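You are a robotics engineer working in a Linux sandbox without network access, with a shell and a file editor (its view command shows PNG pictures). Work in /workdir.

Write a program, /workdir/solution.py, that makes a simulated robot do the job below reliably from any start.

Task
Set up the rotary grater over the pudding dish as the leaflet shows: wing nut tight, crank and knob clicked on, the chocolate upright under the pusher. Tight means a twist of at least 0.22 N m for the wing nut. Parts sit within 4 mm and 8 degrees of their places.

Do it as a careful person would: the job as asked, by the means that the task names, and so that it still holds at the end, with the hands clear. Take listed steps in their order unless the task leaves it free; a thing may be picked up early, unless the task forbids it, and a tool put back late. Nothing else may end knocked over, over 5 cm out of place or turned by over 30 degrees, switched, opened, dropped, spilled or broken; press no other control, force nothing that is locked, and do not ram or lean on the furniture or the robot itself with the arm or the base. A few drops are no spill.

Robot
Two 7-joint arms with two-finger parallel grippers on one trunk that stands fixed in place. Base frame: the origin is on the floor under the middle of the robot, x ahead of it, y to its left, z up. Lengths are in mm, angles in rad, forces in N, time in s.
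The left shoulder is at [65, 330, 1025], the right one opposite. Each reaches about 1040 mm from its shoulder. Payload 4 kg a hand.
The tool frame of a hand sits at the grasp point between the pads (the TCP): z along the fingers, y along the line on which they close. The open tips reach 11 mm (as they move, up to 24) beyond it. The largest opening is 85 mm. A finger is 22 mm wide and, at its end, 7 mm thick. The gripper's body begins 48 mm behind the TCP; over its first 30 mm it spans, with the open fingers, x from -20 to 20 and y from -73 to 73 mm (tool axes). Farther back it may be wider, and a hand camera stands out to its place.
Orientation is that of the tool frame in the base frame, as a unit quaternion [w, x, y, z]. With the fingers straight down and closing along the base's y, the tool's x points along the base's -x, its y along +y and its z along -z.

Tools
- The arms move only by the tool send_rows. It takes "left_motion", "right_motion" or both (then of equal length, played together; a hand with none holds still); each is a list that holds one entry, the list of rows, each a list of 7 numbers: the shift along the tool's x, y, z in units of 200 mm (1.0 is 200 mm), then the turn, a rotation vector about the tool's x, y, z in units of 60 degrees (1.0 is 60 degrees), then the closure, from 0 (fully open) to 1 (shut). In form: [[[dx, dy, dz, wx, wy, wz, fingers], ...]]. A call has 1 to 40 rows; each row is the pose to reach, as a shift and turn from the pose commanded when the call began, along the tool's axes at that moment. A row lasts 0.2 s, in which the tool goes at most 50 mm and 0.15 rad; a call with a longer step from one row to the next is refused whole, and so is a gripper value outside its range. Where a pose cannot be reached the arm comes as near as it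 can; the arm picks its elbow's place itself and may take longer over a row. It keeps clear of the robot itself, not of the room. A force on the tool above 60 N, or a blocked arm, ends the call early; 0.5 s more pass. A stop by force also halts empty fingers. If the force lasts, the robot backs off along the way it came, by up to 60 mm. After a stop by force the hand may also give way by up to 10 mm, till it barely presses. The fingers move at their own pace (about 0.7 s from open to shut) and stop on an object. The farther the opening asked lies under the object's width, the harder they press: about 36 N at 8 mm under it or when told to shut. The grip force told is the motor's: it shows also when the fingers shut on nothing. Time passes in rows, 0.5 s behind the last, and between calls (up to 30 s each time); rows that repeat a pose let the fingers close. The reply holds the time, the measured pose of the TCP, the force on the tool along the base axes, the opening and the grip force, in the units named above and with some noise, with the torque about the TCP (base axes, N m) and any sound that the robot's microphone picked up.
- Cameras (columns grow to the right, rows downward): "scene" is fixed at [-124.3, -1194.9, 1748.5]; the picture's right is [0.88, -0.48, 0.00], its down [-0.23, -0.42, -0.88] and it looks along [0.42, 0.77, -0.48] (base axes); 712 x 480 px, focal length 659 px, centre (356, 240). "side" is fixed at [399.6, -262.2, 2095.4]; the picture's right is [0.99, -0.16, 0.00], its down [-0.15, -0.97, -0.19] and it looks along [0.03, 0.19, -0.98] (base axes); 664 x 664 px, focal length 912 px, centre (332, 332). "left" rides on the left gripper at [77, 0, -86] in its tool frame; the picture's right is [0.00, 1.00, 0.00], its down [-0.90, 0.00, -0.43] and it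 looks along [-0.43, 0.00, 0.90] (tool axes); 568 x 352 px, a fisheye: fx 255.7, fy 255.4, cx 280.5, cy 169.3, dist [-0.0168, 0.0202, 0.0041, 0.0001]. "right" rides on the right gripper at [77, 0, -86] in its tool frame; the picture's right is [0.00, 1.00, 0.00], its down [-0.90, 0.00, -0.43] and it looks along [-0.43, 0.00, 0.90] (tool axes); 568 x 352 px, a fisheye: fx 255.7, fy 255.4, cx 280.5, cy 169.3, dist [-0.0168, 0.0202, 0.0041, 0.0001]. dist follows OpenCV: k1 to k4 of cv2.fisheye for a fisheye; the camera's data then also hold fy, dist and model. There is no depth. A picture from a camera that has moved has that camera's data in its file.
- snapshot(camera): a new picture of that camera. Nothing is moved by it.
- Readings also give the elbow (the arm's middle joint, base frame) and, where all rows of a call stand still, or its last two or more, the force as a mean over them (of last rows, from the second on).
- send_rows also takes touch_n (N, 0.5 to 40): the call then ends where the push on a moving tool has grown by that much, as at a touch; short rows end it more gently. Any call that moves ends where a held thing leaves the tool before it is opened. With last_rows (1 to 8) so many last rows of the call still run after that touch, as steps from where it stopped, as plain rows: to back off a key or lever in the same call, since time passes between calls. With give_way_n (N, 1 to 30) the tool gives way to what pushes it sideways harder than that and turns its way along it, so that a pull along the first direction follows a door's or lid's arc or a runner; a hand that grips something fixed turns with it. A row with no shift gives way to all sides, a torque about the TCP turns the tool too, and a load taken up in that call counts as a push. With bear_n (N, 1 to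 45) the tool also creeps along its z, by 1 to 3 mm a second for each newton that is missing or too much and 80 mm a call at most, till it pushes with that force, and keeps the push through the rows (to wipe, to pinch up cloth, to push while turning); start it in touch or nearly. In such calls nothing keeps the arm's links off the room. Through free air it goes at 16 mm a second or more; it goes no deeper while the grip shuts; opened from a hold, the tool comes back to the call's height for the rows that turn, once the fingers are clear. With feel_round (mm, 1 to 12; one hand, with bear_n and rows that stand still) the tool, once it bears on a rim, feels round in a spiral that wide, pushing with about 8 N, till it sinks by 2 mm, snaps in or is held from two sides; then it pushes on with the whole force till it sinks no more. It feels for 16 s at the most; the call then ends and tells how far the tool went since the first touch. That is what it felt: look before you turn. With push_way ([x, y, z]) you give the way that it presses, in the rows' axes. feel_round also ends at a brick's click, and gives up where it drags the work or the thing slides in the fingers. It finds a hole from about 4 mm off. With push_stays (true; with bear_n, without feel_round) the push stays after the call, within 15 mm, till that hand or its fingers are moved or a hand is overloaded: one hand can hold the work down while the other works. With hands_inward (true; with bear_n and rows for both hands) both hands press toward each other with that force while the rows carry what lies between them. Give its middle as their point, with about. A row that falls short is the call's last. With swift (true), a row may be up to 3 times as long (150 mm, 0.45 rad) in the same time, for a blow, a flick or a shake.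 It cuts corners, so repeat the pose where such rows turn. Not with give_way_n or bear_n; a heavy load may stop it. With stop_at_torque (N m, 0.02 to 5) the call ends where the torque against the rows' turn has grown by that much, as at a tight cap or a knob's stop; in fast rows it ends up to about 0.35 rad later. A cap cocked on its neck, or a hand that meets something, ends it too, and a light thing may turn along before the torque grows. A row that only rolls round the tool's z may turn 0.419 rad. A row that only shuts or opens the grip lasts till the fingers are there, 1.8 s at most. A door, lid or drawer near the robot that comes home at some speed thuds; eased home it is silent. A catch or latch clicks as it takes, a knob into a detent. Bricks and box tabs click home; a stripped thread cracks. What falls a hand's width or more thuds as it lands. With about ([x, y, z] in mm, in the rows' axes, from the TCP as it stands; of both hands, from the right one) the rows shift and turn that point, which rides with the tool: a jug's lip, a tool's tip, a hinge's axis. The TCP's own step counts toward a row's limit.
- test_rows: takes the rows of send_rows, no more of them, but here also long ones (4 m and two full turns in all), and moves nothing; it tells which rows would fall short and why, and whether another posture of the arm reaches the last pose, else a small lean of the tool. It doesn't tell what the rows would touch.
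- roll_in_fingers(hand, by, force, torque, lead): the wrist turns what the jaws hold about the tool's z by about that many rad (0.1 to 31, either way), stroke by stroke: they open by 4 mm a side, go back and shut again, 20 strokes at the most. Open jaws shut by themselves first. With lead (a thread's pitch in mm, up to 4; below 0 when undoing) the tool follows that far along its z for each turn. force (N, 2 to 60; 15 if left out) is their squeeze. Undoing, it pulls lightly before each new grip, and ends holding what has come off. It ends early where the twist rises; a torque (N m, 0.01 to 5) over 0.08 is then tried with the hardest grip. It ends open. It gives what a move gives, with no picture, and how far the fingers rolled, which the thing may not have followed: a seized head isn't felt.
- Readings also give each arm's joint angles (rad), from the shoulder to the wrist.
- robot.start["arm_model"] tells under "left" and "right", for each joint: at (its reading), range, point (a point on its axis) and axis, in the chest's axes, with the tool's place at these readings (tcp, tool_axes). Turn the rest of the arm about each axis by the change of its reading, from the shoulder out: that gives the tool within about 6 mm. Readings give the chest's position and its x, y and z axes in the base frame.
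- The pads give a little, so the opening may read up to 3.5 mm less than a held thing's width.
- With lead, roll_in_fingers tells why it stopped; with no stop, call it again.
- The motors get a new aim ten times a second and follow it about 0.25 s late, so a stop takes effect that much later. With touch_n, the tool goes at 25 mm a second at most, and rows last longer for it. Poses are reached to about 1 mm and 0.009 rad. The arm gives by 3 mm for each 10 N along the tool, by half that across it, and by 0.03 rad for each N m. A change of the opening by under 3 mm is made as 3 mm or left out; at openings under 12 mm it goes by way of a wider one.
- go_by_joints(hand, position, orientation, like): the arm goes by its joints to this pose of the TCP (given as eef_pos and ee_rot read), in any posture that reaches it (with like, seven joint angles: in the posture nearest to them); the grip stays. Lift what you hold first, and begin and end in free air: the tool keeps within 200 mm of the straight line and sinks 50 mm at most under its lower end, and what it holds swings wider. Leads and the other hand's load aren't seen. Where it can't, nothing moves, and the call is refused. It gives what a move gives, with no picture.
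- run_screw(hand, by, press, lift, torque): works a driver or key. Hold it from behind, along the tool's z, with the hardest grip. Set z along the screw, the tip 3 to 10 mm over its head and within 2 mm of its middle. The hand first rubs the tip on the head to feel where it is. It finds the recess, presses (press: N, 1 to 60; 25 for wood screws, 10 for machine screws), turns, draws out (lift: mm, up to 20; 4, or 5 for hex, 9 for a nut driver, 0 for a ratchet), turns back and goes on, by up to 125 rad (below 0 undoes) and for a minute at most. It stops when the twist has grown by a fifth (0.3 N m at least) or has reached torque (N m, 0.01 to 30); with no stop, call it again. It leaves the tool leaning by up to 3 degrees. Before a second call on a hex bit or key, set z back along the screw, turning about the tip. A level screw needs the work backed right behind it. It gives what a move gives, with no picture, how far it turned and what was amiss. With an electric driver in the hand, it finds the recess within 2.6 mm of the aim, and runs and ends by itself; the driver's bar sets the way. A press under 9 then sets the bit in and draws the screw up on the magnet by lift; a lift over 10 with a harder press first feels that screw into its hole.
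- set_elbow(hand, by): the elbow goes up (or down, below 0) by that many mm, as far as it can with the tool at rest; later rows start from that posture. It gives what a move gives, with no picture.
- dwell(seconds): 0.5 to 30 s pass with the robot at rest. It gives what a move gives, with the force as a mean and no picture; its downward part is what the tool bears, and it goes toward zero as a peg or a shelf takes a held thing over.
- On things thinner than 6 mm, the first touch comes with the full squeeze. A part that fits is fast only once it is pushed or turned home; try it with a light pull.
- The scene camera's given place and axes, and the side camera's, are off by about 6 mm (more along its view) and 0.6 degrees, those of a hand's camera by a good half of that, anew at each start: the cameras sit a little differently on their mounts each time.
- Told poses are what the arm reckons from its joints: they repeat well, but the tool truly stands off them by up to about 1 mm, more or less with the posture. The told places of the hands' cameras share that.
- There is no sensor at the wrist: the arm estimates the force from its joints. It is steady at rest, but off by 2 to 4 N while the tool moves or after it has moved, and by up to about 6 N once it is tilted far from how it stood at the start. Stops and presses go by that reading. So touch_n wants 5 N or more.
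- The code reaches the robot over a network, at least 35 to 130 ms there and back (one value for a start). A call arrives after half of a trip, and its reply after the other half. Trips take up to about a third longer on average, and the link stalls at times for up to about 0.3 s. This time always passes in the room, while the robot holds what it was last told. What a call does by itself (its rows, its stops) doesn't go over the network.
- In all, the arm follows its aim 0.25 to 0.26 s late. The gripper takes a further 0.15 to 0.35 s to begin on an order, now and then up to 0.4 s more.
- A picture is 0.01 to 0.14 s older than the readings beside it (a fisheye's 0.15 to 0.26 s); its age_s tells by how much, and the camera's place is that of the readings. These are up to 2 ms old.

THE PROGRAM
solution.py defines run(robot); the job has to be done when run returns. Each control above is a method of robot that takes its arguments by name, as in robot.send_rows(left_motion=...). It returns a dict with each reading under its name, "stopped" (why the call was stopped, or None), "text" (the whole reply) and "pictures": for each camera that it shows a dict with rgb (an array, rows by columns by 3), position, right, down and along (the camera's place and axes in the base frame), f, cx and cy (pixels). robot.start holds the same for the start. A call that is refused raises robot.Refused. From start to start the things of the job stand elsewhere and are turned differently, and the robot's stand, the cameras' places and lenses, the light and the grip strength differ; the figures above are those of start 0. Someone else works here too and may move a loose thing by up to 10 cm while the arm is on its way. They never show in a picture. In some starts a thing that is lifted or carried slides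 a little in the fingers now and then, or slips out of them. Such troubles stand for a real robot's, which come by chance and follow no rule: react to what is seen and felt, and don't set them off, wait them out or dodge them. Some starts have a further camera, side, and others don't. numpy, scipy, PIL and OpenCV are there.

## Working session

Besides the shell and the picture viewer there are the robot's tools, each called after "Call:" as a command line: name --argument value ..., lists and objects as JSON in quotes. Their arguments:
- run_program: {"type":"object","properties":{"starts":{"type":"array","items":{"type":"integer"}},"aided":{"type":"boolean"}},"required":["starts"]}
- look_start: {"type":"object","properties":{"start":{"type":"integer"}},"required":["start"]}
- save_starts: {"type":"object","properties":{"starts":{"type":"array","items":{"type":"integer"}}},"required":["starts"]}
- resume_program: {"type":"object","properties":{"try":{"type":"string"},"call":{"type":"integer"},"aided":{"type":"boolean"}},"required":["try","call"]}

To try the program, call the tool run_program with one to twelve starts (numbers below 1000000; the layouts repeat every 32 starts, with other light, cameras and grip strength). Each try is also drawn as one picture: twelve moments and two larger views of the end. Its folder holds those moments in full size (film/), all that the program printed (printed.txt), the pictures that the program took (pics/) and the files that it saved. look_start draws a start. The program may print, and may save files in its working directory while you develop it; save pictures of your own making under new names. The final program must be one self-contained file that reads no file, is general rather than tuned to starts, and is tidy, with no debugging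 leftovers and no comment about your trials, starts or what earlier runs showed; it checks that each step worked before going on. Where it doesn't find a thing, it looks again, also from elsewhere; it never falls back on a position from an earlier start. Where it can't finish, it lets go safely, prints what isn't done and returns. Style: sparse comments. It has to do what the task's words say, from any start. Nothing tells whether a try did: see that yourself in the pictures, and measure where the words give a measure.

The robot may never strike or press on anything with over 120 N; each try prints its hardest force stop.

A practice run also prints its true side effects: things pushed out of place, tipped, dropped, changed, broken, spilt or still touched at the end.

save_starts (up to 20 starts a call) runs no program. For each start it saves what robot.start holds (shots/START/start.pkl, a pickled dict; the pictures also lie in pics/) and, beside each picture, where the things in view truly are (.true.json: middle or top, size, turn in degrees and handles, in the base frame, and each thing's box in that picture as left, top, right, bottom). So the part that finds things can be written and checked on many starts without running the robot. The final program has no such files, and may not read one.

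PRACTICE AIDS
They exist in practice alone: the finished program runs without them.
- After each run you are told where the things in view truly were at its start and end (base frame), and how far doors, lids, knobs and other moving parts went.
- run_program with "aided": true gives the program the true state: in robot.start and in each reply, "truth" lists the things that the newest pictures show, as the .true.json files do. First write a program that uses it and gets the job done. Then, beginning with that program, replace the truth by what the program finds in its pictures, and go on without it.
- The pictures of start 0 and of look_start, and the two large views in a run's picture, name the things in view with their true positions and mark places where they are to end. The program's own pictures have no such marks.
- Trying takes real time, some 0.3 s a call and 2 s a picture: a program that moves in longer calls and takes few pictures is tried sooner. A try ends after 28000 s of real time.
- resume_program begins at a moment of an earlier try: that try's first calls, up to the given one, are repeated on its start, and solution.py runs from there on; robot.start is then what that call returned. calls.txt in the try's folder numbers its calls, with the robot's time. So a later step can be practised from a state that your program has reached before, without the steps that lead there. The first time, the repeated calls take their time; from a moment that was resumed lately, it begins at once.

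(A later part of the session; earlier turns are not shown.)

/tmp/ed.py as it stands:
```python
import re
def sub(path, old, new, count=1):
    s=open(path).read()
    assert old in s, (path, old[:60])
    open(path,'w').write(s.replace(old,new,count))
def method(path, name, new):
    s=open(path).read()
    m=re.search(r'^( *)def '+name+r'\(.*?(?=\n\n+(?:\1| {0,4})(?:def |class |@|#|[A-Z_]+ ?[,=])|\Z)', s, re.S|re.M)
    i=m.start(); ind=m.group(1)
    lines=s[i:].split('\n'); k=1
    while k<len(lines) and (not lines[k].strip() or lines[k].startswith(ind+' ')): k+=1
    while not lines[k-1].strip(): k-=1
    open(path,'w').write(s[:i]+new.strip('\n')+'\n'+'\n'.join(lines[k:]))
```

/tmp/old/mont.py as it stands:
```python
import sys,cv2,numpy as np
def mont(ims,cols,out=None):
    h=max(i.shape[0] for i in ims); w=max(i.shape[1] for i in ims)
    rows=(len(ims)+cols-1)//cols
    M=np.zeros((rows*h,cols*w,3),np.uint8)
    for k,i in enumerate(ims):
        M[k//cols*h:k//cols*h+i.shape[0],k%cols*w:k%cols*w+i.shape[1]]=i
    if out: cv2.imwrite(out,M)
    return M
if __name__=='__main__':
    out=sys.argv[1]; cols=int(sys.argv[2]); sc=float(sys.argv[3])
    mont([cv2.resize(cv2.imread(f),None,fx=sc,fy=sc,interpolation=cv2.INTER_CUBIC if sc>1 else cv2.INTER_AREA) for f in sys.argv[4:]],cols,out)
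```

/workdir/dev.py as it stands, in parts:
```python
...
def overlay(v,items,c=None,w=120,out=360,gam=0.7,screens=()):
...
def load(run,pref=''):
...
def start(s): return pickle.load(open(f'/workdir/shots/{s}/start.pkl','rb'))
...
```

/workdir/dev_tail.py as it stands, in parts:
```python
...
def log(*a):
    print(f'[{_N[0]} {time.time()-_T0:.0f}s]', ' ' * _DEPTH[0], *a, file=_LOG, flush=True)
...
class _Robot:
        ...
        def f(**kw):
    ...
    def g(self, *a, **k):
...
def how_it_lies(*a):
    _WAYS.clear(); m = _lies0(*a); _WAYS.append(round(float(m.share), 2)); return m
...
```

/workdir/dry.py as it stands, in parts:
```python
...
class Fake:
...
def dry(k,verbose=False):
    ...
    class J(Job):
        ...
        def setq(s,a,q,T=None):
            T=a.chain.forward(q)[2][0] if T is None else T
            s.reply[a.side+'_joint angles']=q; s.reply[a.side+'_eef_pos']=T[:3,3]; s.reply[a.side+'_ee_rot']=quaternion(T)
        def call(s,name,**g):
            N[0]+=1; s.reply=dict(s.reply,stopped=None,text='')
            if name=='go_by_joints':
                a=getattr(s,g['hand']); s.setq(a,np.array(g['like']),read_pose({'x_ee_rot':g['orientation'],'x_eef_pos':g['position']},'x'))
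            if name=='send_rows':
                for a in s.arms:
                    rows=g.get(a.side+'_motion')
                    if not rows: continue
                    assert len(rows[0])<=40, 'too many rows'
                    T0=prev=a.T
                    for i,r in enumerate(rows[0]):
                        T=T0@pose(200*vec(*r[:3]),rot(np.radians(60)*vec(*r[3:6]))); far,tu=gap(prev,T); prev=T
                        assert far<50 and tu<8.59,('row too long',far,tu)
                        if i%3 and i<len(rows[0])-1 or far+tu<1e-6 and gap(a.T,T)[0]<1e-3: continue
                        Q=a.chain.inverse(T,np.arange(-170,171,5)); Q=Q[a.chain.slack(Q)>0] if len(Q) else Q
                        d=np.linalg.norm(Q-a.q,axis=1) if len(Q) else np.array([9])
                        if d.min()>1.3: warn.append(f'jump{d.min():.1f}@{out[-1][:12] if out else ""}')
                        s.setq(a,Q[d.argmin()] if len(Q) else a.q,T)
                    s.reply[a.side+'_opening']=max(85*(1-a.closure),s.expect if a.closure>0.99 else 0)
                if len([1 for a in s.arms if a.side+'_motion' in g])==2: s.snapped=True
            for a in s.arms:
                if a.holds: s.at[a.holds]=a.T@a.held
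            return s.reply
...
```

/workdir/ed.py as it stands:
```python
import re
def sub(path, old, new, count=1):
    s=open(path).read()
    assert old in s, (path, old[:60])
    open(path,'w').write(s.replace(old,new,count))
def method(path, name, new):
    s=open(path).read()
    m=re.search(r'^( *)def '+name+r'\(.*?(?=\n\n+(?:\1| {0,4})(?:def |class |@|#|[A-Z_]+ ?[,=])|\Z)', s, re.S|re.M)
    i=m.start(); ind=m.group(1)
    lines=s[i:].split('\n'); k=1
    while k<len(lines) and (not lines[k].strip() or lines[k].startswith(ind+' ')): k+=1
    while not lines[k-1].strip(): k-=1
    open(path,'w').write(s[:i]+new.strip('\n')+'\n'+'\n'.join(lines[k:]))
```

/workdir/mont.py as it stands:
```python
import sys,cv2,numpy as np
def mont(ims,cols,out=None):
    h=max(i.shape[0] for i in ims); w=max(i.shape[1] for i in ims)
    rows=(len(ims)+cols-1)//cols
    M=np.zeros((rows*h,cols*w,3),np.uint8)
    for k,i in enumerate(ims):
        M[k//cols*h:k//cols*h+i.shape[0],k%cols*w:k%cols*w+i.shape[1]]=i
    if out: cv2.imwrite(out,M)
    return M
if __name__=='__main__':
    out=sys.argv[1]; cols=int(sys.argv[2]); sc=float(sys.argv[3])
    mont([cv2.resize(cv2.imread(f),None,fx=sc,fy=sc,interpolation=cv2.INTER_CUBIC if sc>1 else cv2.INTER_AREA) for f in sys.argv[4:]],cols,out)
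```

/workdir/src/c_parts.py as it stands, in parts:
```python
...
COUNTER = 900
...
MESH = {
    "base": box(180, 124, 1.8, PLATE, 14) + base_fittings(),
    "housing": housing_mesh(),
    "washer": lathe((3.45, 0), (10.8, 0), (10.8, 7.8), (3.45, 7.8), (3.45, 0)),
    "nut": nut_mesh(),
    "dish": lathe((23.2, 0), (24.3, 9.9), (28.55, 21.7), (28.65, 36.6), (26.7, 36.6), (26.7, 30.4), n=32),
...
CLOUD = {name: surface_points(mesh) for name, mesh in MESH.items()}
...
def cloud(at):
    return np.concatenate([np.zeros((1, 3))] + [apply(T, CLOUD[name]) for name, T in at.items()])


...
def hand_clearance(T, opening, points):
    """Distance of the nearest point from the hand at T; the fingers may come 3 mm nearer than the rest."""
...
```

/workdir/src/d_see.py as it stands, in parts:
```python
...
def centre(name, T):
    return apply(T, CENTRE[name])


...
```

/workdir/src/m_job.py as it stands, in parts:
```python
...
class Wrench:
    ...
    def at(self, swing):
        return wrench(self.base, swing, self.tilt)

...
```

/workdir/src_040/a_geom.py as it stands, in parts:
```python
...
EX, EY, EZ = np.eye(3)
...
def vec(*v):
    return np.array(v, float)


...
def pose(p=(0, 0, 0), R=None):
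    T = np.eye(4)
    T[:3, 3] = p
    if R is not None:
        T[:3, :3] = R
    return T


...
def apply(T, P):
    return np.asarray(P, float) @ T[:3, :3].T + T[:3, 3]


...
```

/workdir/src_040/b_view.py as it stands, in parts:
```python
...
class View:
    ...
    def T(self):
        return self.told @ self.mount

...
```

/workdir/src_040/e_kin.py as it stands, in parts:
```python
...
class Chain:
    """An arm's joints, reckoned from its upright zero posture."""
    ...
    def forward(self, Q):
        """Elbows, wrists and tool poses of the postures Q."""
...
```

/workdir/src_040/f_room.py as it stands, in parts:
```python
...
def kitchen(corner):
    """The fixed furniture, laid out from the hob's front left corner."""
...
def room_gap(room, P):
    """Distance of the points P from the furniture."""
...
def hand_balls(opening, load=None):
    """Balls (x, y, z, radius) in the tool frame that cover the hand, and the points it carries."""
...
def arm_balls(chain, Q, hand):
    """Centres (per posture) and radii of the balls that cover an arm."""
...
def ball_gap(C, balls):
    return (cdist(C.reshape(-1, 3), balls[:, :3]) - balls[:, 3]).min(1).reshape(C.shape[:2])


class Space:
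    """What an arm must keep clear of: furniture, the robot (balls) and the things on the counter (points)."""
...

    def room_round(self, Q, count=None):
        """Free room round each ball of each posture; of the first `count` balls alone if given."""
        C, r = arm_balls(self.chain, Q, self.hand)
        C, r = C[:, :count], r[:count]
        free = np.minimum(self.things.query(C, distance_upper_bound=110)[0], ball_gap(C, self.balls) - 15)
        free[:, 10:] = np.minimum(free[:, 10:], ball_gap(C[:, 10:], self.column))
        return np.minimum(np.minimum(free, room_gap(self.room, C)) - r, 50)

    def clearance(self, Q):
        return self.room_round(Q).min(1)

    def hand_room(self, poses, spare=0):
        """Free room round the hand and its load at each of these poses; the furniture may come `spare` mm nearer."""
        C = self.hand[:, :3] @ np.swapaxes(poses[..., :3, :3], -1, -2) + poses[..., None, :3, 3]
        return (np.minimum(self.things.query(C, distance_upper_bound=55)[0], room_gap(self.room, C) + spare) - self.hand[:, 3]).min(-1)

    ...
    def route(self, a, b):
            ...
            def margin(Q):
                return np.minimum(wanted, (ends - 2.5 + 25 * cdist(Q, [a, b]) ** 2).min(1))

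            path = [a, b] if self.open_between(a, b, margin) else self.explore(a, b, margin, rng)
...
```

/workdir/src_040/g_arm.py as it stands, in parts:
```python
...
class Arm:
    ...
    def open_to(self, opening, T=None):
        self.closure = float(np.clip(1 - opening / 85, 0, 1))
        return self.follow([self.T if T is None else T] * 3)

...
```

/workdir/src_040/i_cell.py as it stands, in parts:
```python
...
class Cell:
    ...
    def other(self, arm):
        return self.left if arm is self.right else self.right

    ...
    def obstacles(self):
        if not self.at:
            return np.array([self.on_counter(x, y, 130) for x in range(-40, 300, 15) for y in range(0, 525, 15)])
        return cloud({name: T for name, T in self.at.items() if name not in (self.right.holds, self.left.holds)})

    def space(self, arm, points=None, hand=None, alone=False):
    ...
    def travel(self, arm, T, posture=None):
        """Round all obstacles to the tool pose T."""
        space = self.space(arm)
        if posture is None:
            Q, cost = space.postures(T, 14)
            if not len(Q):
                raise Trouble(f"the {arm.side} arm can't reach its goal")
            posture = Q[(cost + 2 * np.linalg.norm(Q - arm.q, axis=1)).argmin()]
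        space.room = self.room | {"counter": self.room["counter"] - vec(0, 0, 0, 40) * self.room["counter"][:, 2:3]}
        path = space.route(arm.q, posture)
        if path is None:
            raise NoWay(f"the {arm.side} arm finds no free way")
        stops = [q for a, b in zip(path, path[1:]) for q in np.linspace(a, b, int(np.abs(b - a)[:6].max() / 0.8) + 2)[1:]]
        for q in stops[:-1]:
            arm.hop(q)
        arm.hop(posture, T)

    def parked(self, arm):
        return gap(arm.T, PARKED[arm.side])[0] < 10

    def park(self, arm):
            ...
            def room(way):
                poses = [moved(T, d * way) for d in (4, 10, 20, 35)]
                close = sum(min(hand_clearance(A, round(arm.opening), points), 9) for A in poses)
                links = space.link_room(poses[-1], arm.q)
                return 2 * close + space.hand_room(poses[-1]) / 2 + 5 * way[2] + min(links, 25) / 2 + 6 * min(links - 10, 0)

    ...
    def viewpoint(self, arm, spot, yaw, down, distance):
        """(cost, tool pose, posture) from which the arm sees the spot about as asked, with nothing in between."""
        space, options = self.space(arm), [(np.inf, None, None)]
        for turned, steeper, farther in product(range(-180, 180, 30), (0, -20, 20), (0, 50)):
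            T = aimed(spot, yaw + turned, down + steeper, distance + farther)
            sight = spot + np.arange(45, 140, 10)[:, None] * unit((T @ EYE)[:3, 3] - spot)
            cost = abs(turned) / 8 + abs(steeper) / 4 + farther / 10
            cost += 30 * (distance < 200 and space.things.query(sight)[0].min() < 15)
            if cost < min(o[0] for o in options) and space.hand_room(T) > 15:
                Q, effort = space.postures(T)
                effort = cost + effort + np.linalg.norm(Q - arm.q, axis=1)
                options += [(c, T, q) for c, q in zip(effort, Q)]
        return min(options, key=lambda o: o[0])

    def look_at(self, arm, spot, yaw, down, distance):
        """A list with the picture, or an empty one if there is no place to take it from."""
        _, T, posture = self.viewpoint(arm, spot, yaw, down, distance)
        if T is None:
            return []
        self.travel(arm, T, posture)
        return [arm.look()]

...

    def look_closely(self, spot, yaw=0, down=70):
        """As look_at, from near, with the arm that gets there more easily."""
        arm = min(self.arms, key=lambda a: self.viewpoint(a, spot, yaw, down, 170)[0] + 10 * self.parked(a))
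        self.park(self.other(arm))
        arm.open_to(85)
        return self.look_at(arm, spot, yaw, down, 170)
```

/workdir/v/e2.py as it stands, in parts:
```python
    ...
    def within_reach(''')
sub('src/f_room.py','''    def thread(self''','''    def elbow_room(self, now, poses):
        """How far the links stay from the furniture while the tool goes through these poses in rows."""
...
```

```bash
cd /workdir && W=170 ./tr.sh 41 1 86 108; echo; W=170 ./tr.sh 41 4 84 104; cat tr.sh; cat src/e_kin.py
```

```text
87 examined chocolate [675. -217.2 915.1] [-0.0, -0.0, 1.0] err [1. 1.8 0.1] tilt 0 yaw -178.0 [(0, 0, 0.77), (1, 0, 0.53), 0.77]
87 examine knob
88 . send r [649.6 -173.3 959.2] F [-3. 0. 2.3] Mz 0.33 op 85.3 
89 . go_b r [600.6 -124.8 975.3] F [-1.9 0.1 0.2] Mz 0.3 op 85.3 
90 . go_b r [513. -74.6 977.5] F [-1.3 0.7 0.4] Mz 0.25 op 85.3 
91 . go_b r [380.2 -58.4 964.1] F [0.1 0.6 -0.5] Mz 0.18 op 85.3 
94 . send r [380.3 -58.6 963.7] F [-0.4 0.3 -0.6] Mz 0.24 op 85.3 
95 . go_b r [500.8 -30.2 979.] F [-0.1 1.1 -0.6] Mz 0.13 op 85.3 
96 . go_b r [587.9 -72.1 987.5] F [0.3 0.4 -1.1] Mz 0.29 op 85.3 
97 . go_b r [576.3 -180.7 991.4] F [1.9 1.5 -2.2] Mz 0.28 op 85.3 
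98 . go_b r [422.9 -153.3 973.8] F [1.3 0.2 -2.2] Mz 0.28 op 85.3 
101 . send r [423.1 -153.1 973.8] F [1.3 0.2 -2.5] Mz 0.28 op 85.3 
102 . go_b r [394. 104. 1092.1] F [1.5 -0.5 -4.1] Mz 0.14 op 85.3 
103 . go_b r [648.9 -75.2 1035.7] F [1.4 2.4 -2.3] Mz 0.4 op 85.3 
104 . go_b r [706.3 -102.5 992.4] F [-0.6 1.8 -0.3] Mz 0.12 op 85.3 
105 . go_b r [664.1 -92.6 992.9] F [-1.4 0.8 -0.2] Mz 0.14 op 85.3 
106 . go_b r [368.3 -26.7 935.2] F [-1.9 -0.8 0.] Mz 0.23 op 85.3 heard: thud, thud, thud, thud
108 examined knob [422.1 -58.5 911.5] [-0.99, 0.13, 0.06] err [122.2 73.5 900.5] tilt 86 yaw -131.0 [(0, 0, 0.27), (1, 0, 0.62), 0.59]
108 examine pusher

85 examined washer [478.2 -79.9 903.9] [0.0, -0.0, 1.0] err [0.2 -0.9 -0.1] tilt 0 yaw 97.0 [(0, 0, 0.91), (1, 0, 0.34), 0.91]
85 examine chocolate
86 . send r [453.2 -36.3 947.8] F [0.7 -0.3 2.1] Mz 0.07 op 85.2 
87 . go_b r [411.9 -64.5 1269.1] F [0.9 -1.5 0.7] Mz -0.05 op 85.2 
88 . go_b r [448.1 -112.2 1318.8] F [0.5 -0.9 0.7] Mz -0.05 op 85.2 
89 . go_b r [528.2 -33.9 1192.3] F [0.3 -1.6 0.8] Mz 0.17 op 85.2 
90 . go_b r [472.1 145. 967.4] F [0.3 -1.2 0.5] Mz -0.07 op 85.2 
93 . send r [472.2 144.7 967.7] F [0.3 -1.3 0.6] Mz -0.06 op 85.2 
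94 . go_b r [506.1 119.8 967.2] F [0.6 -0.7 0.4] Mz -0.05 op 85.2 
95 . go_b r [510.6 114.8 962.5] F [0.3 -0.9 0.7] Mz -0.07 op 85.2 
96 . go_b r [459.7 113.3 939.1] F [-0.2 -2. 0.9] Mz 0.07 op 85.2 
99 . send r [459.6 113.2 939.1] F [-0.2 -2. 0.8] Mz 0.08 op 85.2 
100 . go_b r [517.1 100.5 951.7] F [0.6 -2.5 0.8] Mz 0.24 op 85.2 
101 . go_b r [517.1 107.5 952.7] F [1.2 -2. 0.8] Mz 0.08 op 85.2 
102 . go_b r [451.4 144.1 939.2] F [0.4 -1.7 2.2] Mz 0.17 op 85.2 
104 examined chocolate [492.8 153.3 911.2] [-0.0, -1.0, 0.0] err [-0.2 0.3 0.2] tilt 90 yaw -120.0 [(0, 0, 0.34), (1, 0, 0.54), 0.51]
104 examine knob
#!/bin/bash
# tr.sh RUN START [FROM TO] : without range, no call lines
f=/workdir/runs/$(printf %03d $1)_start$2/trace.txt
if [ -z "$3" ]; then grep -v '^\[[0-9]* [0-9]*s\] *\. ' $f; else awk -v a=$3 -v b=$4 '{n=substr($1,2)+0} n>=a && n<=b' $f; fi | sed -E 's/^\[([0-9]+) [0-9]+s\] +/\1 /; s/ +/ /g; s/\[ /[/g; s/ \]/]/g; s/; the commanded pose[^|]*//; s/the force on the tool changed by as much as was asked/TOUCH/; s/\(right hand\)|\(left hand\)//g' | cut -c1-${W:-190}


# ---------------------------------------------------------------- kinematics

def spin(axis, angles):
    return Rotation.from_rotvec(np.outer(angles, axis)).as_matrix()


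def euler_zyz(R, sign):
    return np.c_[np.arctan2(sign * R[:, 1, 2], sign * R[:, 0, 2]), sign * np.arccos(np.clip(R[:, 2, 2], -1, 1)),
                 np.arctan2(sign * R[:, 2, 1], -sign * R[:, 2, 0])]


class Chain:
    """An arm's joints, reckoned from its upright zero posture."""

    def __init__(self, model, chest):
        T, points, axes = np.eye(4), [], []
        for p, a, q in zip(model["point"], model["axis"], model["at"]):
            points.append(apply(T, p))
            axes.append(T[:3, :3] @ unit(vec(*a)))
            R = rot(-axes[-1] * q)
            T = pose(points[-1] - R @ points[-1], R) @ T
        self.points, self.axes = np.array(points) + chest, np.round(axes)
        self.tool = moved(T @ pose(model["tcp"], np.transpose(model["tool_axes"])), chest)
        self.tool[:3, :3] = np.round(self.tool[:3, :3])
        self.signs = self.axes.sum(1)
        self.limits = np.array(model["range"])
        self.shoulder = vec(*self.points[0, :2], self.points[1, 2])
        self.upper, self.fore, self.hand = np.diff([*self.points[1::2, 2], self.tool[2, 3]])

    def forward(self, Q):
        """Elbows, wrists and tool poses of the postures Q."""
        Q = np.atleast_2d(Q)
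        R, t, joints = np.tile(np.eye(3), (len(Q), 1, 1)), np.zeros((len(Q), 3)), []
        for p, a, q in zip(self.points, self.axes, Q.T):
            joints.append(R @ p + t)
            R = R @ spin(a, q)
            t = joints[-1] - R @ p
        T = np.tile(np.eye(4), (len(Q), 1, 1))
        T[:, :3, :3], T[:, :3, 3] = R @ self.tool[:3, :3], R @ self.tool[:3, 3] + t
        return joints[3], joints[5], T

    def inverse(self, T, swivels, signs=((1, 1), (-1, 1), (1, -1), (-1, -1))):
        """Postures that reach T with the elbow swung by these angles from straight up."""
        wrist = T[:3, 3] - self.hand * T[:3, 2]
        swivel = np.radians(np.tile(swivels, len(signs)))[:, None]
        s2, s6 = np.repeat(signs, len(swivels), 0).T
        aim = np.tile(wrist, (len(swivel), 1))
        for _ in range(3):
            d = np.linalg.norm(aim - self.shoulder, axis=1, keepdims=True)
            n = (aim - self.shoulder) / d
            up = unit(EZ - n * n[:, 2:])
            c = np.clip((d * d + self.upper ** 2 - self.fore ** 2) / (2 * d * self.upper), -0.9999, 0.9999)
            u = c * n + np.sqrt(1 - c * c) * (np.cos(swivel) * up + np.sin(swivel) * np.cross(n, up))
            f = unit(n * d - self.upper * u)
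            y = unit(np.cross(u, f))
            last = np.stack([np.cross(y, f), y, f], 1) @ T[:3, :3] @ self.tool[:3, :3].T
            Q = np.c_[euler_zyz(np.stack([np.cross(y, u), y, u], 2), s2), np.arccos(np.clip((u * f).sum(1), -1, 1)),
                      euler_zyz(last, s6)] * self.signs
            miss = wrist - self.forward(Q)[1]
            aim = aim + miss
        return Q[np.linalg.norm(miss, axis=1) < 6]

    def drift(self, q, poses):
        """The postures that the arm takes by itself, moving its joints least, as its tool goes through these poses."""
        Q = []
        for T in poses:
            for _ in range(3):
                misses = np.array([np.r_[(T[:3, 3] - A[:3, 3]) / 1000, rotvec(T @ inv(A))]
                                   for A in self.forward(np.r_[q[None], q + 1e-4 * np.eye(7)])[2]])
                J = (misses[0] - misses[1:]).T / 1e-4
                q = q + J.T @ np.linalg.solve(J @ J.T + 2e-4 * np.eye(6), misses[0])
            Q.append(q)
        return np.array(Q)

    def within_reach(self, T):
        return np.linalg.norm(T[..., :3, 3] - self.hand * T[..., :3, 2] - self.shoulder, axis=-1) < self.upper + self.fore - 8

    def slack(self, Q):
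        """How far each posture stays from the joints' ends, rad."""
        return np.minimum(Q - self.limits[:, 0], self.limits[:, 1] - Q).min(-1)


def quaternion(T):
    x, y, z, w = Rotation.from_matrix(T[:3, :3]).as_quat()
    return [float(w), float(x), float(y), float(z)]


def read_pose(reply, side):
    w, x, y, z = reply[side + "_ee_rot"]
    return pose(reply[side + "_eef_pos"], Rotation.from_quat([x, y, z, w]).as_matrix())
```

```bash
cd /workdir && cat > v/q1.py <<'E'
from dev import *
def readall(f):
    S=[]
    with open(f,'rb') as o:
        while o.peek(1): S.append(pickle.load(o))
    return S
run,s,a,b=sys.argv[1],int(sys.argv[2]),int(sys.argv[3]),int(sys.argv[4])
d=f'runs/{int(run):03d}_start{s}'
Qs=readall(d+'/q.pkl'); L=readall(d+'/log.pkl')
st=start(s%32)
calls={l.split()[0]:l for l in open(d+'/calls.txt')}
for n,tag,name,kw,arms in Qs:
    if a<=n<=b and name=='go_by_joints':
        side=kw['hand']; ch=Chain(st['arm_model'][side],vec(*st['chest position']))
        state=[l['state'] for l in L if l['state']['n']<=n][-1]
        q0,T0,q1,T1,el=arms[side]; like=np.array(kw['like'])
        sp=Space(ch,hand_balls(85),kitchen(state['corner']),np.zeros((1,4)),cloud(state['at']))
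        def cl(a,b):
            Q=np.linspace(a,b,60); C,r=arm_balls(ch,Q,sp.hand); f=sp.things.query(C)[0]-r; i=np.unravel_index(f.argmin(),f.shape)
            P=ch.forward(Q)[2][:,:3,3]
            line=np.linspace(P[0],P[-1],100)
            return f'{f.min():.0f}(ball {i[1]}) zmin {P[:,2].min():.0f} dev {cdist(P,line).min(1).max():.0f}'
        print(n,side[0],'q0',q0,'like',like,'miss',round(float(np.abs(q1-like).max()),2),'| plan',cl(q0,like),'| real',cl(q0,q1))
print(''.join(open(d+'/calls.txt').readlines()[a:b+2])[:1500])
E
./py v/q1.py 41 1 102 106; ./py v/q1.py 41 4 87 102 | cut -c1-260
```

```text
102 r q0 [-0.7   0.67 -0.59  2.06 -0.94  1.03  2.46] like [-0.25  0.5  -0.9   2.02 -1.48  0.63  2.31] miss 0.01 | plan 32(ball 25) zmin 974 dev 32 | real 32(ball 25) zmin 974 dev 32
103 r q0 [-0.24  0.49 -0.89  2.02 -1.48  0.64  2.31] like [-0.18  0.47 -0.5   1.84 -1.47  0.27  1.48] miss 0.01 | plan 21(ball 25) zmin 1036 dev 26 | real 20(ball 25) zmin 1036 dev 26
104 r q0 [-0.18  0.47 -0.5   1.84 -1.48  0.27  1.49] like [ 0.28  0.56 -0.31  1.72 -1.52 -0.49  1.12] miss 0.02 | plan 37(ball 25) zmin 991 dev 10 | real 38(ball 25) zmin 991 dev 9
105 r q0 [ 0.27  0.57 -0.33  1.72 -1.52 -0.5   1.12] like [ 0.73  0.69 -0.08  1.7  -1.56 -1.03  0.77] miss 0.01 | plan 22(ball 25) zmin 978 dev 15 | real 21(ball 25) zmin 978 dev 15
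106 r q0 [ 0.73  0.69 -0.08  1.7  -1.56 -1.03  0.77] like [ 1.26  0.77 -0.25  1.85 -2.02 -1.52  0.43] miss 0.0 | plan -2(ball 25) zmin 935 dev 32 | real -2(ball 25) zmin 935 dev 32
103 189.7 s go_by_joints
104 192.6 s go_by_joints
105 194.9 s go_by_joints
106 197.0 s go_by_joints
107 198.1 s dwell
108 198.1 s snapshot

87 r q0 [-1.88 -0.81 -2.65  1.34 -2.74 -1.36  1.1 ] like [-1.28 -0.21 -2.19  1.3  -2.54 -1.45  1.19] miss 0.07 | plan 27(ball 20) zmin 948 dev 38 | real 27(ball 20) zmin 948 dev 39
88 r q0 [-1.24 -0.22 -2.12  1.3  -2.56 -1.44  1.21] like [-0.68  0.2  -1.89  1.33 -2.21 -1.51  1.23] miss 0.04 | plan 336(ball 25) zmin 1269 dev 25 | real 336(ball 25) zmin 1269 dev 27
89 r q0 [-0.63  0.22 -1.89  1.33 -2.19 -1.53  1.21] like [-0.07  0.61 -1.6   1.36 -1.89 -1.56  1.27] miss 0.04 | plan 224(ball 25) zmin 1193 dev 19 | real 224(ball 25) zmin 1193 dev 18
90 r q0 [-0.07  0.58 -1.56  1.36 -1.93 -1.52  1.28] like [ 0.53  1.01 -1.31  1.39 -1.57 -1.61  1.3 ] miss 0.07 | plan 48(ball 25) zmin 967 dev 23 | real 47(ball 25) zmin 967 dev 22
94 r q0 [ 0.55  0.98 -1.24  1.39 -1.62 -1.56  1.31] like [ 0.49  1.   -1.25  1.49 -1.47 -1.58  1.25] miss 0.05 | plan 23(ball 20) zmin 967 dev 1 | real 23(ball 20) zmin 967 dev 0
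95 r q0 [ 0.51  0.97 -1.2   1.48 -1.51 -1.55  1.25] like [ 0.48  1.01 -1.25  1.56 -1.4  -1.59  1.22] miss 0.02 | plan 16(ball 20) zmin 962 dev 0 | real 17(ball 20) zmin 963 dev 0
96 r q0 [ 0.47  1.02 -1.26  1.56 -1.38 -1.61  1.23] like [ 0.32  1.13 -1.26  2.19 -0.73 -1.61  1.01] miss 0.03 | plan 2(ball 20) zmin 939 dev 14 | real -0(ball 20) zmin 939 dev 16
100 r q0 [ 0.32  1.16 -1.29  2.19 -0.72 -1.64  1.04] like [ 0.41  1.1  -1.18  1.97 -0.88 -1.69  0.94] miss 0.01 | plan 4(ball 20) zmin 939 dev 3 | real 4(ball 20) zmin 939 dev 3
101 r q0 [ 0.41  1.11 -1.19  1.97 -0.87 -1.69  0.94] like [ 0.54  1.06 -1.07  1.84 -1.02 -1.7   0.87] miss 0.07 | plan 7(ball 20) zmin 950 dev 2 | real 5(ball 20) zmin 949 dev 3
102 r q0 [ 0.57  1.01 -0.99  1.84 -1.06 -1.64  0.83] like [ 0.84  1.   -0.86  1.69 -1.29 -1.68  0.76] miss 0.06 | plan 7(ball 20) zmin 939 dev 3 | real 6(ball 20) zmin 939 dev 3
88 162.5 s go_by_joints
89 164.7 s go_by_joints
90 166.9 s go_by_joints
91 168.0 s dwell
92 168.1 s snapshot
93 169.4 s send_rows
94 170.7 s go_by_joints
95 171.8 s go_by_joints
96 174.4 s go_by_joints
97 175.5 s dwell
98 175.5 s snapshot
99 176.8 s send_rows
100 178.4 s go_by_joints
101 179.7 s go_by_joints
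102 181.2 s go_by_joints
103 182.2 s dwell
104 182.3 s snapshot
```

```bash
cd /workdir && ./py v/q1.py 41 1 108 175 | grep plan | sed -E 's/q0.*miss/miss/' | awk '{print}' | cut -c1-120 | awk -F'real ' '{split($2,a,"("); if (a[1]<14) print}'; echo; ./py v/q1.py 41 4 163 220 | grep plan | sed -E 's/q0.*miss/miss/' | awk -F'real ' '{split($2,a,"("); if (a[1]<14) print}'; W=150 ./tr.sh 41 1 130 175 | grep -v "F \[-*[0-3]\.[0-9]* -*[0-3]\.[0-9]* -*[0-4]\.[0-9]*\] Mz [^ ]* op 85.. $"; ./py v/mv.py 41 2>&1 | head -40
```

```text
111 r miss 0.0 | plan 9(ball 25) zmin 940 dev 8 | real 9(ball 25) zmin 940 dev 8
112 r miss 0.03 | plan 13(ball 25) zmin 972 dev 14 | real 13(ball 25) zmin 972 dev 14
169 r miss 0.02 | plan -2(ball 20) zmin 1052 dev 19 | real -3(ball 20) zmin 1052 dev 20
170 r miss 0.04 | plan -12(ball 20) zmin 1035 dev 2 | real -12(ball 20) zmin 1035 dev 2
171 r miss 0.01 | plan 10(ball 20) zmin 1031 dev 0 | real 10(ball 20) zmin 1032 dev 0
172 r miss 0.02 | plan 6(ball 25) zmin 968 dev 5 | real 6(ball 25) zmin 968 dev 5

165 r miss 0.02 | plan 13(ball 18) zmin 952 dev 1 | real 12(ball 18) zmin 952 dev 1
166 r miss 0.03 | plan 0(ball 18) zmin 958 dev 5 | real 0(ball 18) zmin 957 dev 5
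167 r miss 0.02 | plan 11(ball 25) zmin 961 dev 5 | real 11(ball 25) zmin 961 dev 5
199 r miss 0.01 | plan -4(ball 25) zmin 961 dev 13 | real -2(ball 25) zmin 963 dev 13
200 r miss 0.04 | plan -3(ball 25) zmin 953 dev 3 | real -3(ball 25) zmin 952 dev 2
206 r miss 0.06 | plan -2(ball 20) zmin 981 dev 3 | real -2(ball 20) zmin 981 dev 3
207 r miss 0.0 | plan 7(ball 20) zmin 965 dev 4 | real 7(ball 20) zmin 966 dev 4
130 examined pusher [727.4 -199.9 927.4] [0.0, 0.0, 1.0] err [-0.6 1.1 0.1] tilt 0 yaw 89.0 [(0, 0, 0.73), (1, 0, 0.3), (2, 0, 0.31), (3, 0, 0.35), 0.
130 examine dish
146 examined dish [689.1 131.6 919.6] [-0.0, 0.0, 1.0] err [-0.9 0.6 0.3] tilt 0 yaw -127.0 [(0, 0, 0.62), (1, 0, 0.46), (2, 0, 0.5), 0.62]
146 examine drum
166 examined drum [674.2 -54. 929.2] [-1.0, 0.0, 0.0] err [-0.8 1.2 1.2] tilt 90 yaw -161.0 [(0, 0, 0.85), (0, 18, 0.27), (1, 0, 0.57), (1, 18, 0.24),
166 lay_anew nut 
166 lay_anew -> <nut right c20 w16 lean 20/20 cam 0.3 n3 to [446. 64. 900.]>
166 take <nut right c20 w16 lean 20/20 cam 0.3 n3 to [446. 64. 900.]>
167 . send r [610.8 -34.9 973.3] F [-0.5 1.9 0.8] Mz -0.07 op 27.5 
168 . go_b r [650.3 67.2 1053.4] F [-1.3 1. -1.7] Mz 0.2 op 27.5 
169 . go_b r [598.8 66.6 1052.1] F [1.4 1. -1.4] Mz 0.37 op 27.5 
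170 . go_b r [570.8 25.4 1034.9] F [0.5 1.3 -0.9] Mz 0.18 op 27.5 
171 . go_b r [564.1 18.7 1030.9] F [0.8 1.3 -1.2] Mz 0.24 op 27.5 
172 . go_b r [470.4 58.1 967.8] F [0.5 0.2 -0.1] Mz 0.14 op 27.5 
173 . send r [471.1 58. 982.3] F [-0.1 0. -1.2] Mz 0.12 op 27.5 
175 locate nut M(0.72,61.0) True moved [-0.5 0.1 0.] 0.9deg err [-0.4 0.7 0.3] tilt 0 yaw 73.0
175 watch missing {'housing'}
175 !! take Trouble("the housing can't be seen where expected")
175 TROUBLE the housing can't be seen where expected
175 recover
175 find_missing
041_start1
    housing [124 -79 -36] examine_nut@66..examine_chocolate@73
    drum [ 15 -18  -1] examine_nut@66..examine_chocolate@73
    rest [ 14 -15   0] examine_nut@66..examine_chocolate@73
    housing [-35  35   0] examine_pusher@130..examine_dish@136
    base [4 0 0] examine_washer@576..take_pusher@584
041_start10
    chocolate [32 10  0] examine_knob@102..examine_pusher@110
041_start14
041_start21
    base [ 4 -7  0] examine_nut@367..take_washer@375
041_start4
    rest [-31   6  13] examine_drum@195..examine_drum@202
    rest [  8  10 -13] examine_drum@202..take_nut@211
041_start7
    crank [-56  24   0] examine_chocolate@105..examine_knob@109
    crank [ 3 -3  0] examine_nut@192..take_nut@199
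```

```bash
cd /workdir && ./py v/q1.py 41 1 60 73 | grep plan | sed -E 's/q0.*miss/miss/'; W=150 ./tr.sh 41 1 62 73 | cut -c1-110; echo; ./py v/q1.py 41 10 102 110 | grep plan | sed -E 's/q0.*miss/miss/'; echo;  ./py v/q1.py 41 7 105 109 | grep plan | sed -E 's/q0.*miss/miss/'; echo; ./py v/q1.py 41 21 367 375 | grep plan | sed -E 's/q0.*miss/miss/'
cat > v/q2.py <<'E'
# least clearance of the hand from the things during go_by_joints of empty hands, over whole runs
from dev import *
import os
def readall(f):
    S=[]
    with open(f,'rb') as o:
        while o.peek(1): S.append(pickle.load(o))
    return S
for d in sorted(glob.glob(f'runs/{int(sys.argv[1]):03d}_start*')):
    s=int(d.split('start')[1]); Qs=readall(d+'/q.pkl'); L=readall(d+'/log.pkl'); S=readall(d+'/steps.pkl'); st=start(s%32); out=[]
    states=sorted([l['state'] for l in L]+S,key=lambda x:x['n'])
    for n,tag,name,kw,arms in Qs:
        if name=='go_by_joints':
            side=kw['hand']; ch=Chain(st['arm_model'][side],vec(*st['chest position']))
            state=[l for l in states if l['n']<n][-1]
            if not state['at'] or tag.startswith('aim') : continue
            nxt=[l for l in states if l['n']>=n]
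            holds={x['arms'][side][2] for x in [state]+nxt[:1]}
            if holds!={None}: continue
            q0,T0,q1,T1,el=arms[side]
            op=85*(1-(nxt[0] if nxt else state)['arms'][side][1])
            Q=np.linspace(q0,q1,40); C,r=arm_balls(ch,Q,hand_balls(op)); f=cKDTree(cloud(state['at'])).query(C)[0]-r
            if f.min()<5 and f.min()<min(f[0].min(),f[-1].min())-3: out.append(f'{tag}@{n}:{f.min():.0f}')
    print(s,' '.join(out))
E
./py v/q2.py 38
```

```text
61 r miss 0.07 | plan 19(ball 25) zmin 952 dev 1 | real 19(ball 25) zmin 952 dev 1
62 r miss 0.09 | plan 23(ball 25) zmin 955 dev 6 | real 23(ball 25) zmin 955 dev 7
63 r miss 0.06 | plan 44(ball 25) zmin 976 dev 4 | real 44(ball 25) zmin 976 dev 4
64 r miss 0.05 | plan 34(ball 25) zmin 932 dev 9 | real 34(ball 25) zmin 931 dev 9
68 r miss 0.03 | plan -12(ball 22) zmin 931 dev 15 | real -12(ball 21) zmin 931 dev 15
69 r miss 0.04 | plan -7(ball 22) zmin 1014 dev 11 | real -7(ball 22) zmin 1014 dev 11
70 r miss 0.01 | plan 37(ball 20) zmin 1000 dev 7 | real 37(ball 20) zmin 1000 dev 7
71 r miss 0.02 | plan 18(ball 20) zmin 967 dev 8 | real 18(ball 20) zmin 967 dev 8
62 . go_b r [470.1 59.1 975.6] F [0.6 1.2 -1.] Mz 0.23 op 85.3 
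63 . go_b r [453.2 83.5 1004.1] F [-0.8 0.4 -1.5] Mz 0.16 op 85.3 
64 . go_b r [408.5 58.5 931.2] F [-0.2 1.1 -1.2] Mz 0.18 op 85.3 
66 examined nut [471.1 58.6 907.3] [0.0, -0.0, 1.0] err [0.1 0.6 0.3] tilt 0 yaw 73.0 [(0, 0, 0.75), (1, 0, 0.
66 examine chocolate
67 . send r [408.7 58.6 931.2] F [-0.2 1.2 -1.2] Mz 0.19 op 85.3 
68 . go_b r [582.5 66.5 1014.3] F [-1.6 2. -0.5] Mz 0.23 op 85.3 
69 . go_b r [690.9 -17.2 1032.6] F [-1. 1.7 -1.8] Mz 0.15 op 85.3 
70 . go_b r [696.5 -114.8 1000.6] F [0. 1.3 -0.9] Mz 0.14 op 85.3 
71 . go_b r [638.6 -238.1 967.5] F [0.8 1.6 0.3] Mz 0.21 op 85.3 

104 r miss 0.02 | plan -8(ball 20) zmin 935 dev 1 | real -8(ball 20) zmin 935 dev 1
105 r miss 0.05 | plan -9(ball 20) zmin 936 dev 6 | real -9(ball 20) zmin 936 dev 6
106 r miss 0.05 | plan 16(ball 25) zmin 958 dev 3 | real 16(ball 25) zmin 958 dev 3
107 r miss 0.04 | plan 20(ball 20) zmin 982 dev 6 | real 20(ball 20) zmin 982 dev 6
108 r miss 0.05 | plan 28(ball 20) zmin 979 dev 0 | real 28(ball 20) zmin 980 dev 0

107 r miss 0.03 | plan 25(ball 20) zmin 960 dev 9 | real 25(ball 20) zmin 960 dev 8

369 r miss 0.02 | plan 4(ball 20) zmin 931 dev 6 | real 4(ball 20) zmin 931 dev 6
370 r miss 0.0 | plan -12(ball 25) zmin 945 dev 5 | real -11(ball 25) zmin 945 dev 5
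371 r miss 0.0 | plan 27(ball 25) zmin 978 dev 2 | real 27(ball 25) zmin 978 dev 2
372 r miss 0.0 | plan 44(ball 25) zmin 984 dev 4 | real 45(ball 25) zmin 984 dev 4
30 
40 
42 
44 find_missing_@380:-11 find_missing_@706:-7
45 
46 take_housing@103:-11
47 
48 
49 
50 
51 take_knob@382:4
53 
```

```bash
cd /workdir && cat > v/e44.py <<'E'
from ed import *
F='src/f_room.py'; C='src/i_cell.py'
method(F,'room_round','''
    def room_of(self, C, r):
        free = np.minimum(self.things.query(C, distance_upper_bound=110)[0], ball_gap(C, self.balls) - 15)
        free[:, 10:] = np.minimum(free[:, 10:], ball_gap(C[:, 10:], self.column))
        return np.minimum(np.minimum(free, room_gap(self.room, C)) - r, 50)

    def room_round(self, Q, count=None):
        """Free room round each ball of each posture; of the first `count` balls alone if given."""
        C, r = arm_balls(self.chain, Q, self.hand)
        return self.room_of(C[:, :count], r[:count])
''')
method(F,'clearance','''
    def clearance(self, Q):
        """For each posture, its least free room, and that above the layer in which unseen things may lie."""
        C, r = arm_balls(self.chain, Q, self.hand)
        above = room_gap({"counter": self.room["counter"]}, C - 40 * EZ) - r
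        return np.c_[self.room_of(C, r).min(1), above.min(1)]
''')
sub(F,'''                return np.minimum(wanted, (ends - 2.5 + 25 * cdist(Q, [a, b]) ** 2).min(1))
''','''                far = cdist(Q, [a, b])[..., None]
                return np.minimum(wanted, (ends - 2.5 + 10 * far + 25 * far ** 2).min(1))
''')
sub(C,'''        space.room = self.room | {"counter": self.room["counter"] - vec(0, 0, 0, 40) * self.room["counter"][:, 2:3]}
''','')
sub(C,'(distance < 200 and','(distance < 250 and')
sub(C,'if cost < min(o[0] for o in options) and space.hand_room(T) > 15:','if cost < min(o[0] for o in options) and T[2, 3] > COUNTER + 50 and space.hand_room(T) > 15:')
method(C,'look_closely','''
    def look_closely(self, spot, yaw=0, down=70):
        """As look_at, from near, with the arm that gets there more easily."""
        distance = max(170, (COUNTER + 172 - spot[2]) / np.sin(np.radians(down)))
        arm = min(self.arms, key=lambda a: self.viewpoint(a, spot, yaw, down, distance)[0] + 10 * self.parked(a))
        self.park(self.other(arm))
        arm.open_to(85)
        return self.look_at(arm, spot, yaw, down, distance)
''')
E
./py v/e44.py; grep -n "clearance(" src/*.py | grep -v hand_clear; sed -n 60,100p dry.py; cat dryt.py | head -30
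```

```text
src/f_room.py:90:    def clearance(self, Q):
src/f_room.py:142:        return (self.clearance(Q) >= margin(Q)).all()
src/f_room.py:146:        ends, rng = self.clearance(np.array([a, b])), np.random.default_rng(0)
            t=time.time(); r=super().next_move(n)
            if time.time()-t>25: out.append(f'({time.time()-t:.0f}s)')
            return r
    Arm.look=lambda a:None
    j=J(Fake(k)); dry.job=j
    try: j.do()
    except Lost as e: out.append(f'LOST {e}')
    except Exception: out.append(traceback.format_exc()[-700:])
    print('==',k,f'{time.time()-t0:.0f}s',N[0],' | '.join(out),warn[:4],flush=True)
if __name__=='__main__':
    for k in map(int,sys.argv[1:]): dry(k)
src=open('dry.py').read()
a=src.index('        def tighten(s):'); b=src.index('        def locate(s')
src=src[:a]+'''        def tighten(s):
            s.expect=15.8
            try: Job.tighten(s)
            finally: out.append(f'screwed {s.screwed} tight {s.tight}')
            raise Lost('stop')
        def locate_wings(s,*a): pass
'''+src[b:]
src=src.replace("s.reply=dict(s.reply,stopped=None,text='')","s.reply=dict(s.reply,stopped=None,text='')\n            for a in s.arms: s.reply[a.side+'_moment']=[0,0,0.7*(s.screwed>2100 and a.closure>0.99)]")
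exec(src)
```

```bash
cd /workdir && ./py - <<'E'
from ed import *
sub('dry.py','''                a=getattr(s,g['hand']); s.setq(''','''                a=getattr(s,g['hand']); P=s.obstacles(); TT=a.chain.forward(np.linspace(a.q,g['like'],14))[2]
                f=[hand_clearance(T,round(a.opening),P) for T in TT]
                if a.holds: f=np.minimum(f,[cKDTree(P).query(apply(T@a.held,CLOUD[a.holds][::3]))[0].min() for T in TT])
                if min(f)<6: warn.append(f'near{min(f):.0f}{"H" if a.holds else ""}@{out[-1][:12] if out else ""}')
                s.setq(''')
E
(./py dry.py $(seq 0 2 31) > v/dry_a.txt 2>&1 &  ./py dry.py $(seq 1 2 31) > v/dry_b.txt 2>&1; wait); cat v/dry_a.txt v/dry_b.txt | sed -E 's/\*\*LAY <?([a-z]+)[^*]*\*\*/LAY\1/g; s/ \| [a-z]{3}[LR]//g; s/ \| tight[LR][0-9]+//' | cut -c1-260
```

```text
Still running in the background as job /tmp/bash_jobs.1000/ea40a5ea9992 (pid 14436).
```

```bash
cd /workdir; cat /tmp/bash_jobs.1000/ea40a5ea9992/rc 2>/dev/null; cat v/dry_a.txt v/dry_b.txt | sed -E 's/\*\*LAY <?([a-z]+)[^*]*\*\*/LAY\1/g; s/ \| [a-z]{3}[LR]//g; s/ \| tight[LR][0-9]+//' | cut -c1-260
```

```text
0
== 0 98s 322 houR | (59s) | LAYpusher | LAYcrank []
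== 2 37s 287 houL | drum l c36 w52 lean 0/15 ['near2H@nutR', 'near4H@nutR']
== 4 46s 282 houL | LAYknob []
== 6 29s 294 LAYhopper []
== 8 34s 264 houL []
== 10 33s 296 houR | crank r c30 w25 lean 10/81 | LAYpusher []
== 12 31s 313 LAYnut []
== 14 32s 301 LAYknob []
== 16 32s 309 houL | LAYcrank | crank r c45 w25 lean 30/76u []
== 18 37s 304 houR | LAYknob | LAYdrum | crank r c30 w25 lean 30/64u []
== 20 30s 274 houL | crank r c31 w25 lean 20/73 []
== 22 29s 270 houR ['near6H@disL']
== 24 49s 292 houR | LAYknob ['near5H@**LAY knob l']
== 26 29s 275 TURN ['near6H@disL']
== 28 34s 298 LAYpusher ['near3H@wasL']
== 30 25s 252 houL []
== 1 38s 291 LAYhopper ['near6H@disL']
== 3 31s 265 houL []
== 5 31s 277 houL | crank r c30 w25 lean 30/76u ['near4H@nutR']
== 7 51s 341 houL | LAYchocolate | LAYpusher | LAYnut []
== 9 30s 270 houR | drum l c33 w52 lean 0/15 ['near6H@disL']
== 11 26s 270 houR | drum l c34 w52 lean 10/46 ['near6H@disL']
== 13 32s 306 houR | LAYdrum | drum l c41 w52 lean 38/10 ['near6H@wasR', 'near2H@wasR', 'near6H@disL']
== 15 33s 314 houL | LAYchocolate ['near6H@disL']
== 17 29s 289 houR | LAYpusher ['near6H@disL']
== 19 31s 292 houL []
== 21 30s 285 houL | knob r c38 w24 lean 22/25 []
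== 23 30s 299 TURN []
== 25 30s 283 houL []
== 27 31s 280 houL ['near4H@hopR']
== 29 31s 269 houR | crank r c38 w25 lean 10/80 []
== 31 34s 295 TURN | LAYchocolate | TURN []
```

```bash
cd /workdir && ./py - <<'E'
from ed import *
sub('dry.py','''                s.setq(a,np.array(g['like'])''','''                if min(f)<5.5 and os.environ.get('V'):
                    k=int(np.argmin(f)); print(a.holds,np.round(f),a.T[:3,3],'->',np.array(g['position']),'at',TT[k][:3,3],{n:round(float(hand_clearance(TT[k],round(a.opening),apply(T,CLOUD[n]))),1) for n,T in s.at.items() if n!=a.holds and hand_clearance(TT[k],round(a.opening),apply(T,CLOUD[n]))<10}, 'dq',np.abs(a.q-g['like']).max().round(2))
                s.setq(a,np.array(g['like'])''')
E
(V=1 ./py dry.py 2 28 24 & V=1 ./py dry.py 13 5 27; wait) | cut -c1-260
```

```text
washer [ 6.  6.  2.  4.  6.  9.  9. 11. 13. 14. 15. 15. 15. 15.] [473.07  66.67 999.78] -> [ 452.72  -11.7  1002.22] at [469.89  55.08 999.64] {'housing': 1.9} dq 0.25
== 13 34s 306 houR | wasR | **LAY drum r c47 w52 lean 40/44 up[0.1 1.  0.1]** | nutL | tightR40 | disL | drum l c41 w52 lean 38/10 | craR | knoR | hopR | choR | pusR ['near6H@wasR', 'near2H@wasR', 'near6H@disL']
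nut [15. 15. 14. 10.  6.  2.  4.  5.  4.  3.  3.  5.  6.  9.] [637.25 -96.91 988.66] -> [ 575.74 -119.72  992.81] at [ 614.76 -105.19  991.23] {'housing': 2.3} dq 0.28
nut [11.  8.  5.  4.  4.  6.  4.  4.  6.  7.  9. 11. 13. 15.] [ 533.2  -113.12  996.96] -> [ 509.63  -77.12 1001.11] at [ 527.93 -104.44  997.9 ] {'housing': 3.6} dq 0.09
== 2 34s 287 houL | wasL | nutR | tightR40 | disL | drum l c36 w52 lean 0/15 | craR | knoR | hopR | choR | pusR ['near2H@nutR', 'near4H@nutR']
nut [15. 15. 14. 11.  9.  7.  5.  4.  4.  5.  6.  8. 11. 14.] [438.91  63.86 997.76] -> [ 430.86   98.07 1001.91] at [438.36  90.42 993.87] {'housing': 4.4} dq 0.76
== 5 30s 277 houL | wasL | nutR | tightR40 | disL | druL | crank r c30 w25 lean 30/76u | knoR | hopL | choL | pusL ['near4H@nutR']
washer [15. 15. 15. 13. 10.  8.  5.  4.  6.  7.  4.  3.  6.  9.] [579.95 -60.35 994.92] -> [541.32 -24.09 998.57] at [547.29 -30.04 998.33] {'housing': 3.4} dq 0.19
== 28 33s 298 **LAY pusher r c14 w26 lean 20/20 up[0. 0. 1.]** | houL | wasL | nutR | tightR40 | disL | druL | craR | knoR | hopR | choL | pusL ['near3H@wasL']
hopper [15. 15. 15. 15. 13. 10.  7.  4.  8. 11. 12. 13. 15. 15.] [667.97 -48.03 981.92] -> [ 625.91 -116.23 1002.09] at [647.33 -84.96 993.97] {'housing': 4.4} dq 0.32
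== 27 33s 280 houL | wasR | nutR | tightR40 | disL | druL | craR | knoR | hopR | choL | pusL ['near4H@hopR']
knob [15. 15. 13. 11.  9.  7.  5.  7. 10. 12. 14. 15. 15. 15.] [514.64 147.57 999.68] -> [495.21 111.25 997.5 ] at [506.13 130.42 998.64] {'drum': 5.2} dq 0.39
== 24 50s 292 houR | wasR | nutL | tightR40 | disL | druL | craR | **LAY knob l c16 w24 lean 4/8 up[-0.1  1.   0.1]** | knoR | hopR | choL | pusL ['near5H@**LAY knob l']
```

```bash
cd /workdir && cat > v/r4.py <<'E'
from dev import *
ims=[]
for run,name,upto in (('41:7','nut',409),('41:10','nut',58),('41:1','nut',405)):
    L=[(s,v) for s,v in load(run,'examine_'+name) if s['state']['n']<=upto][-3:]
    s=L[0][0]; at=dict(s['state']['at']); T=at.pop(name); views=[v for _,v in L]
    m=how_it_lies(views,name,centre(name,T),at)
    print(run,m.share,m.pose[2,:3],centre(name,m.pose),[t for t in s['truth'] if name in t['name']])
    ims+=[overlay(v,[(MESH[name],m.pose)],w=90,out=300) for v in views]
cv2.imwrite('v/o.png',mont(ims,3))
E
./py v/r4.py; W=150 ./tr.sh 41 7 335 349
```

```text
41:7 0.4528137490007994 [-0.38 -0.93 -0.  ] [ 452.8  -125.76  907.99] [{'name': 'wing nut', 'centre': [454.0, -118.0, 908.0], 'size': [34.0, 16.0, 19.0], 'yaw': 180.0, 'tilt': 90, 'foot_top_z': [894.0, 921.0]}]
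41:10 0.5779697624190065 [0. 0. 1.] [ 441.81 -180.92  907.34] [{'name': 'wing nut', 'centre': [442.0, -180.0, 909.0], 'size': [34.0, 16.0, 19.0], 'yaw': 3.0, 'tilt': 0, 'foot_top_z': [900.0, 919.0]}]
41:1 0.6124338624338627 [ 0. -0.  1.] [552.57  82.82 907.24] [{'name': 'wing nut', 'centre': [554.0, 83.0, 909.0], 'size': [34.0, 16.0, 19.0], 'yaw': 88.0, 'tilt': 0, 'foot_top_z': [900.0, 919.0]}]
335 . go_b r [505. -71.2 974.9] F [-1.5 -0.7 -0.9] Mz -0.05 op 28.4 
336 . go_b r [430.6 -90.1 966.2] F [-0.5 -0.5 0.1] Mz -0.11 op 28.4 
337 . send r [430.5 -90.3 980.] F [-1.6 0.3 -0.8] Mz 0.0 op 28.4 
339 locate nut M(0.90,67.0) True moved [-0. 0.4 -0.] 0.6deg err [-0.4 0.2 0.5] tilt 0 yaw -29.0
340 . send r [430.5 -90.2 961.3] F [-2.9 -0.2 1.9] Mz 0.04 op 28.4 {'touch_n': 12} 
341 . send r [430.7 -89.2 925.2] F [-1.7 -0.6 0.7] Mz 0.12 op 28.4 {'touch_n': 10} 
342 . send r [430.7 -89.2 925.1] F [-1.2 -0.3 0.3] Mz 0.16 op 16.0 
343 . send r [431. -89.2 950.5] F [-1.1 -0.4 -2.2] Mz 0.06 op 16.0 
344 . go_b r [430.7 -90.3 966.3] F [-1.5 0.1 -1.2] Mz 0.02 op 16.0 
345 . go_b r [436.1 -99.3 960.5] F [-2. 0.7 0.1] Mz 0.09 op 16.0 
346 . go_b r [442.4 -108.9 955.] F [-0.3 1.4 -0.5] Mz 0.02 op 16.0 
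347 . go_b r [447.4 -118.5 950.3] F [-1.1 -0.5 0.3] Mz -0.13 op 0.0 stopped : the held thing left the tool
347 TROUBLE the nut has slipped out of the fingers
347 recover
348 . send r [447.6 -117.4 950.3] F [-1.4 -0.5 0.2] Mz -0.19 op 12.0 
349 . send r [447.3 -118.2 985.9] F [-1.5 0.7 -1.8] Mz 0.02 op 12.0 {'touch_n': 15} 
349 find_missing
```

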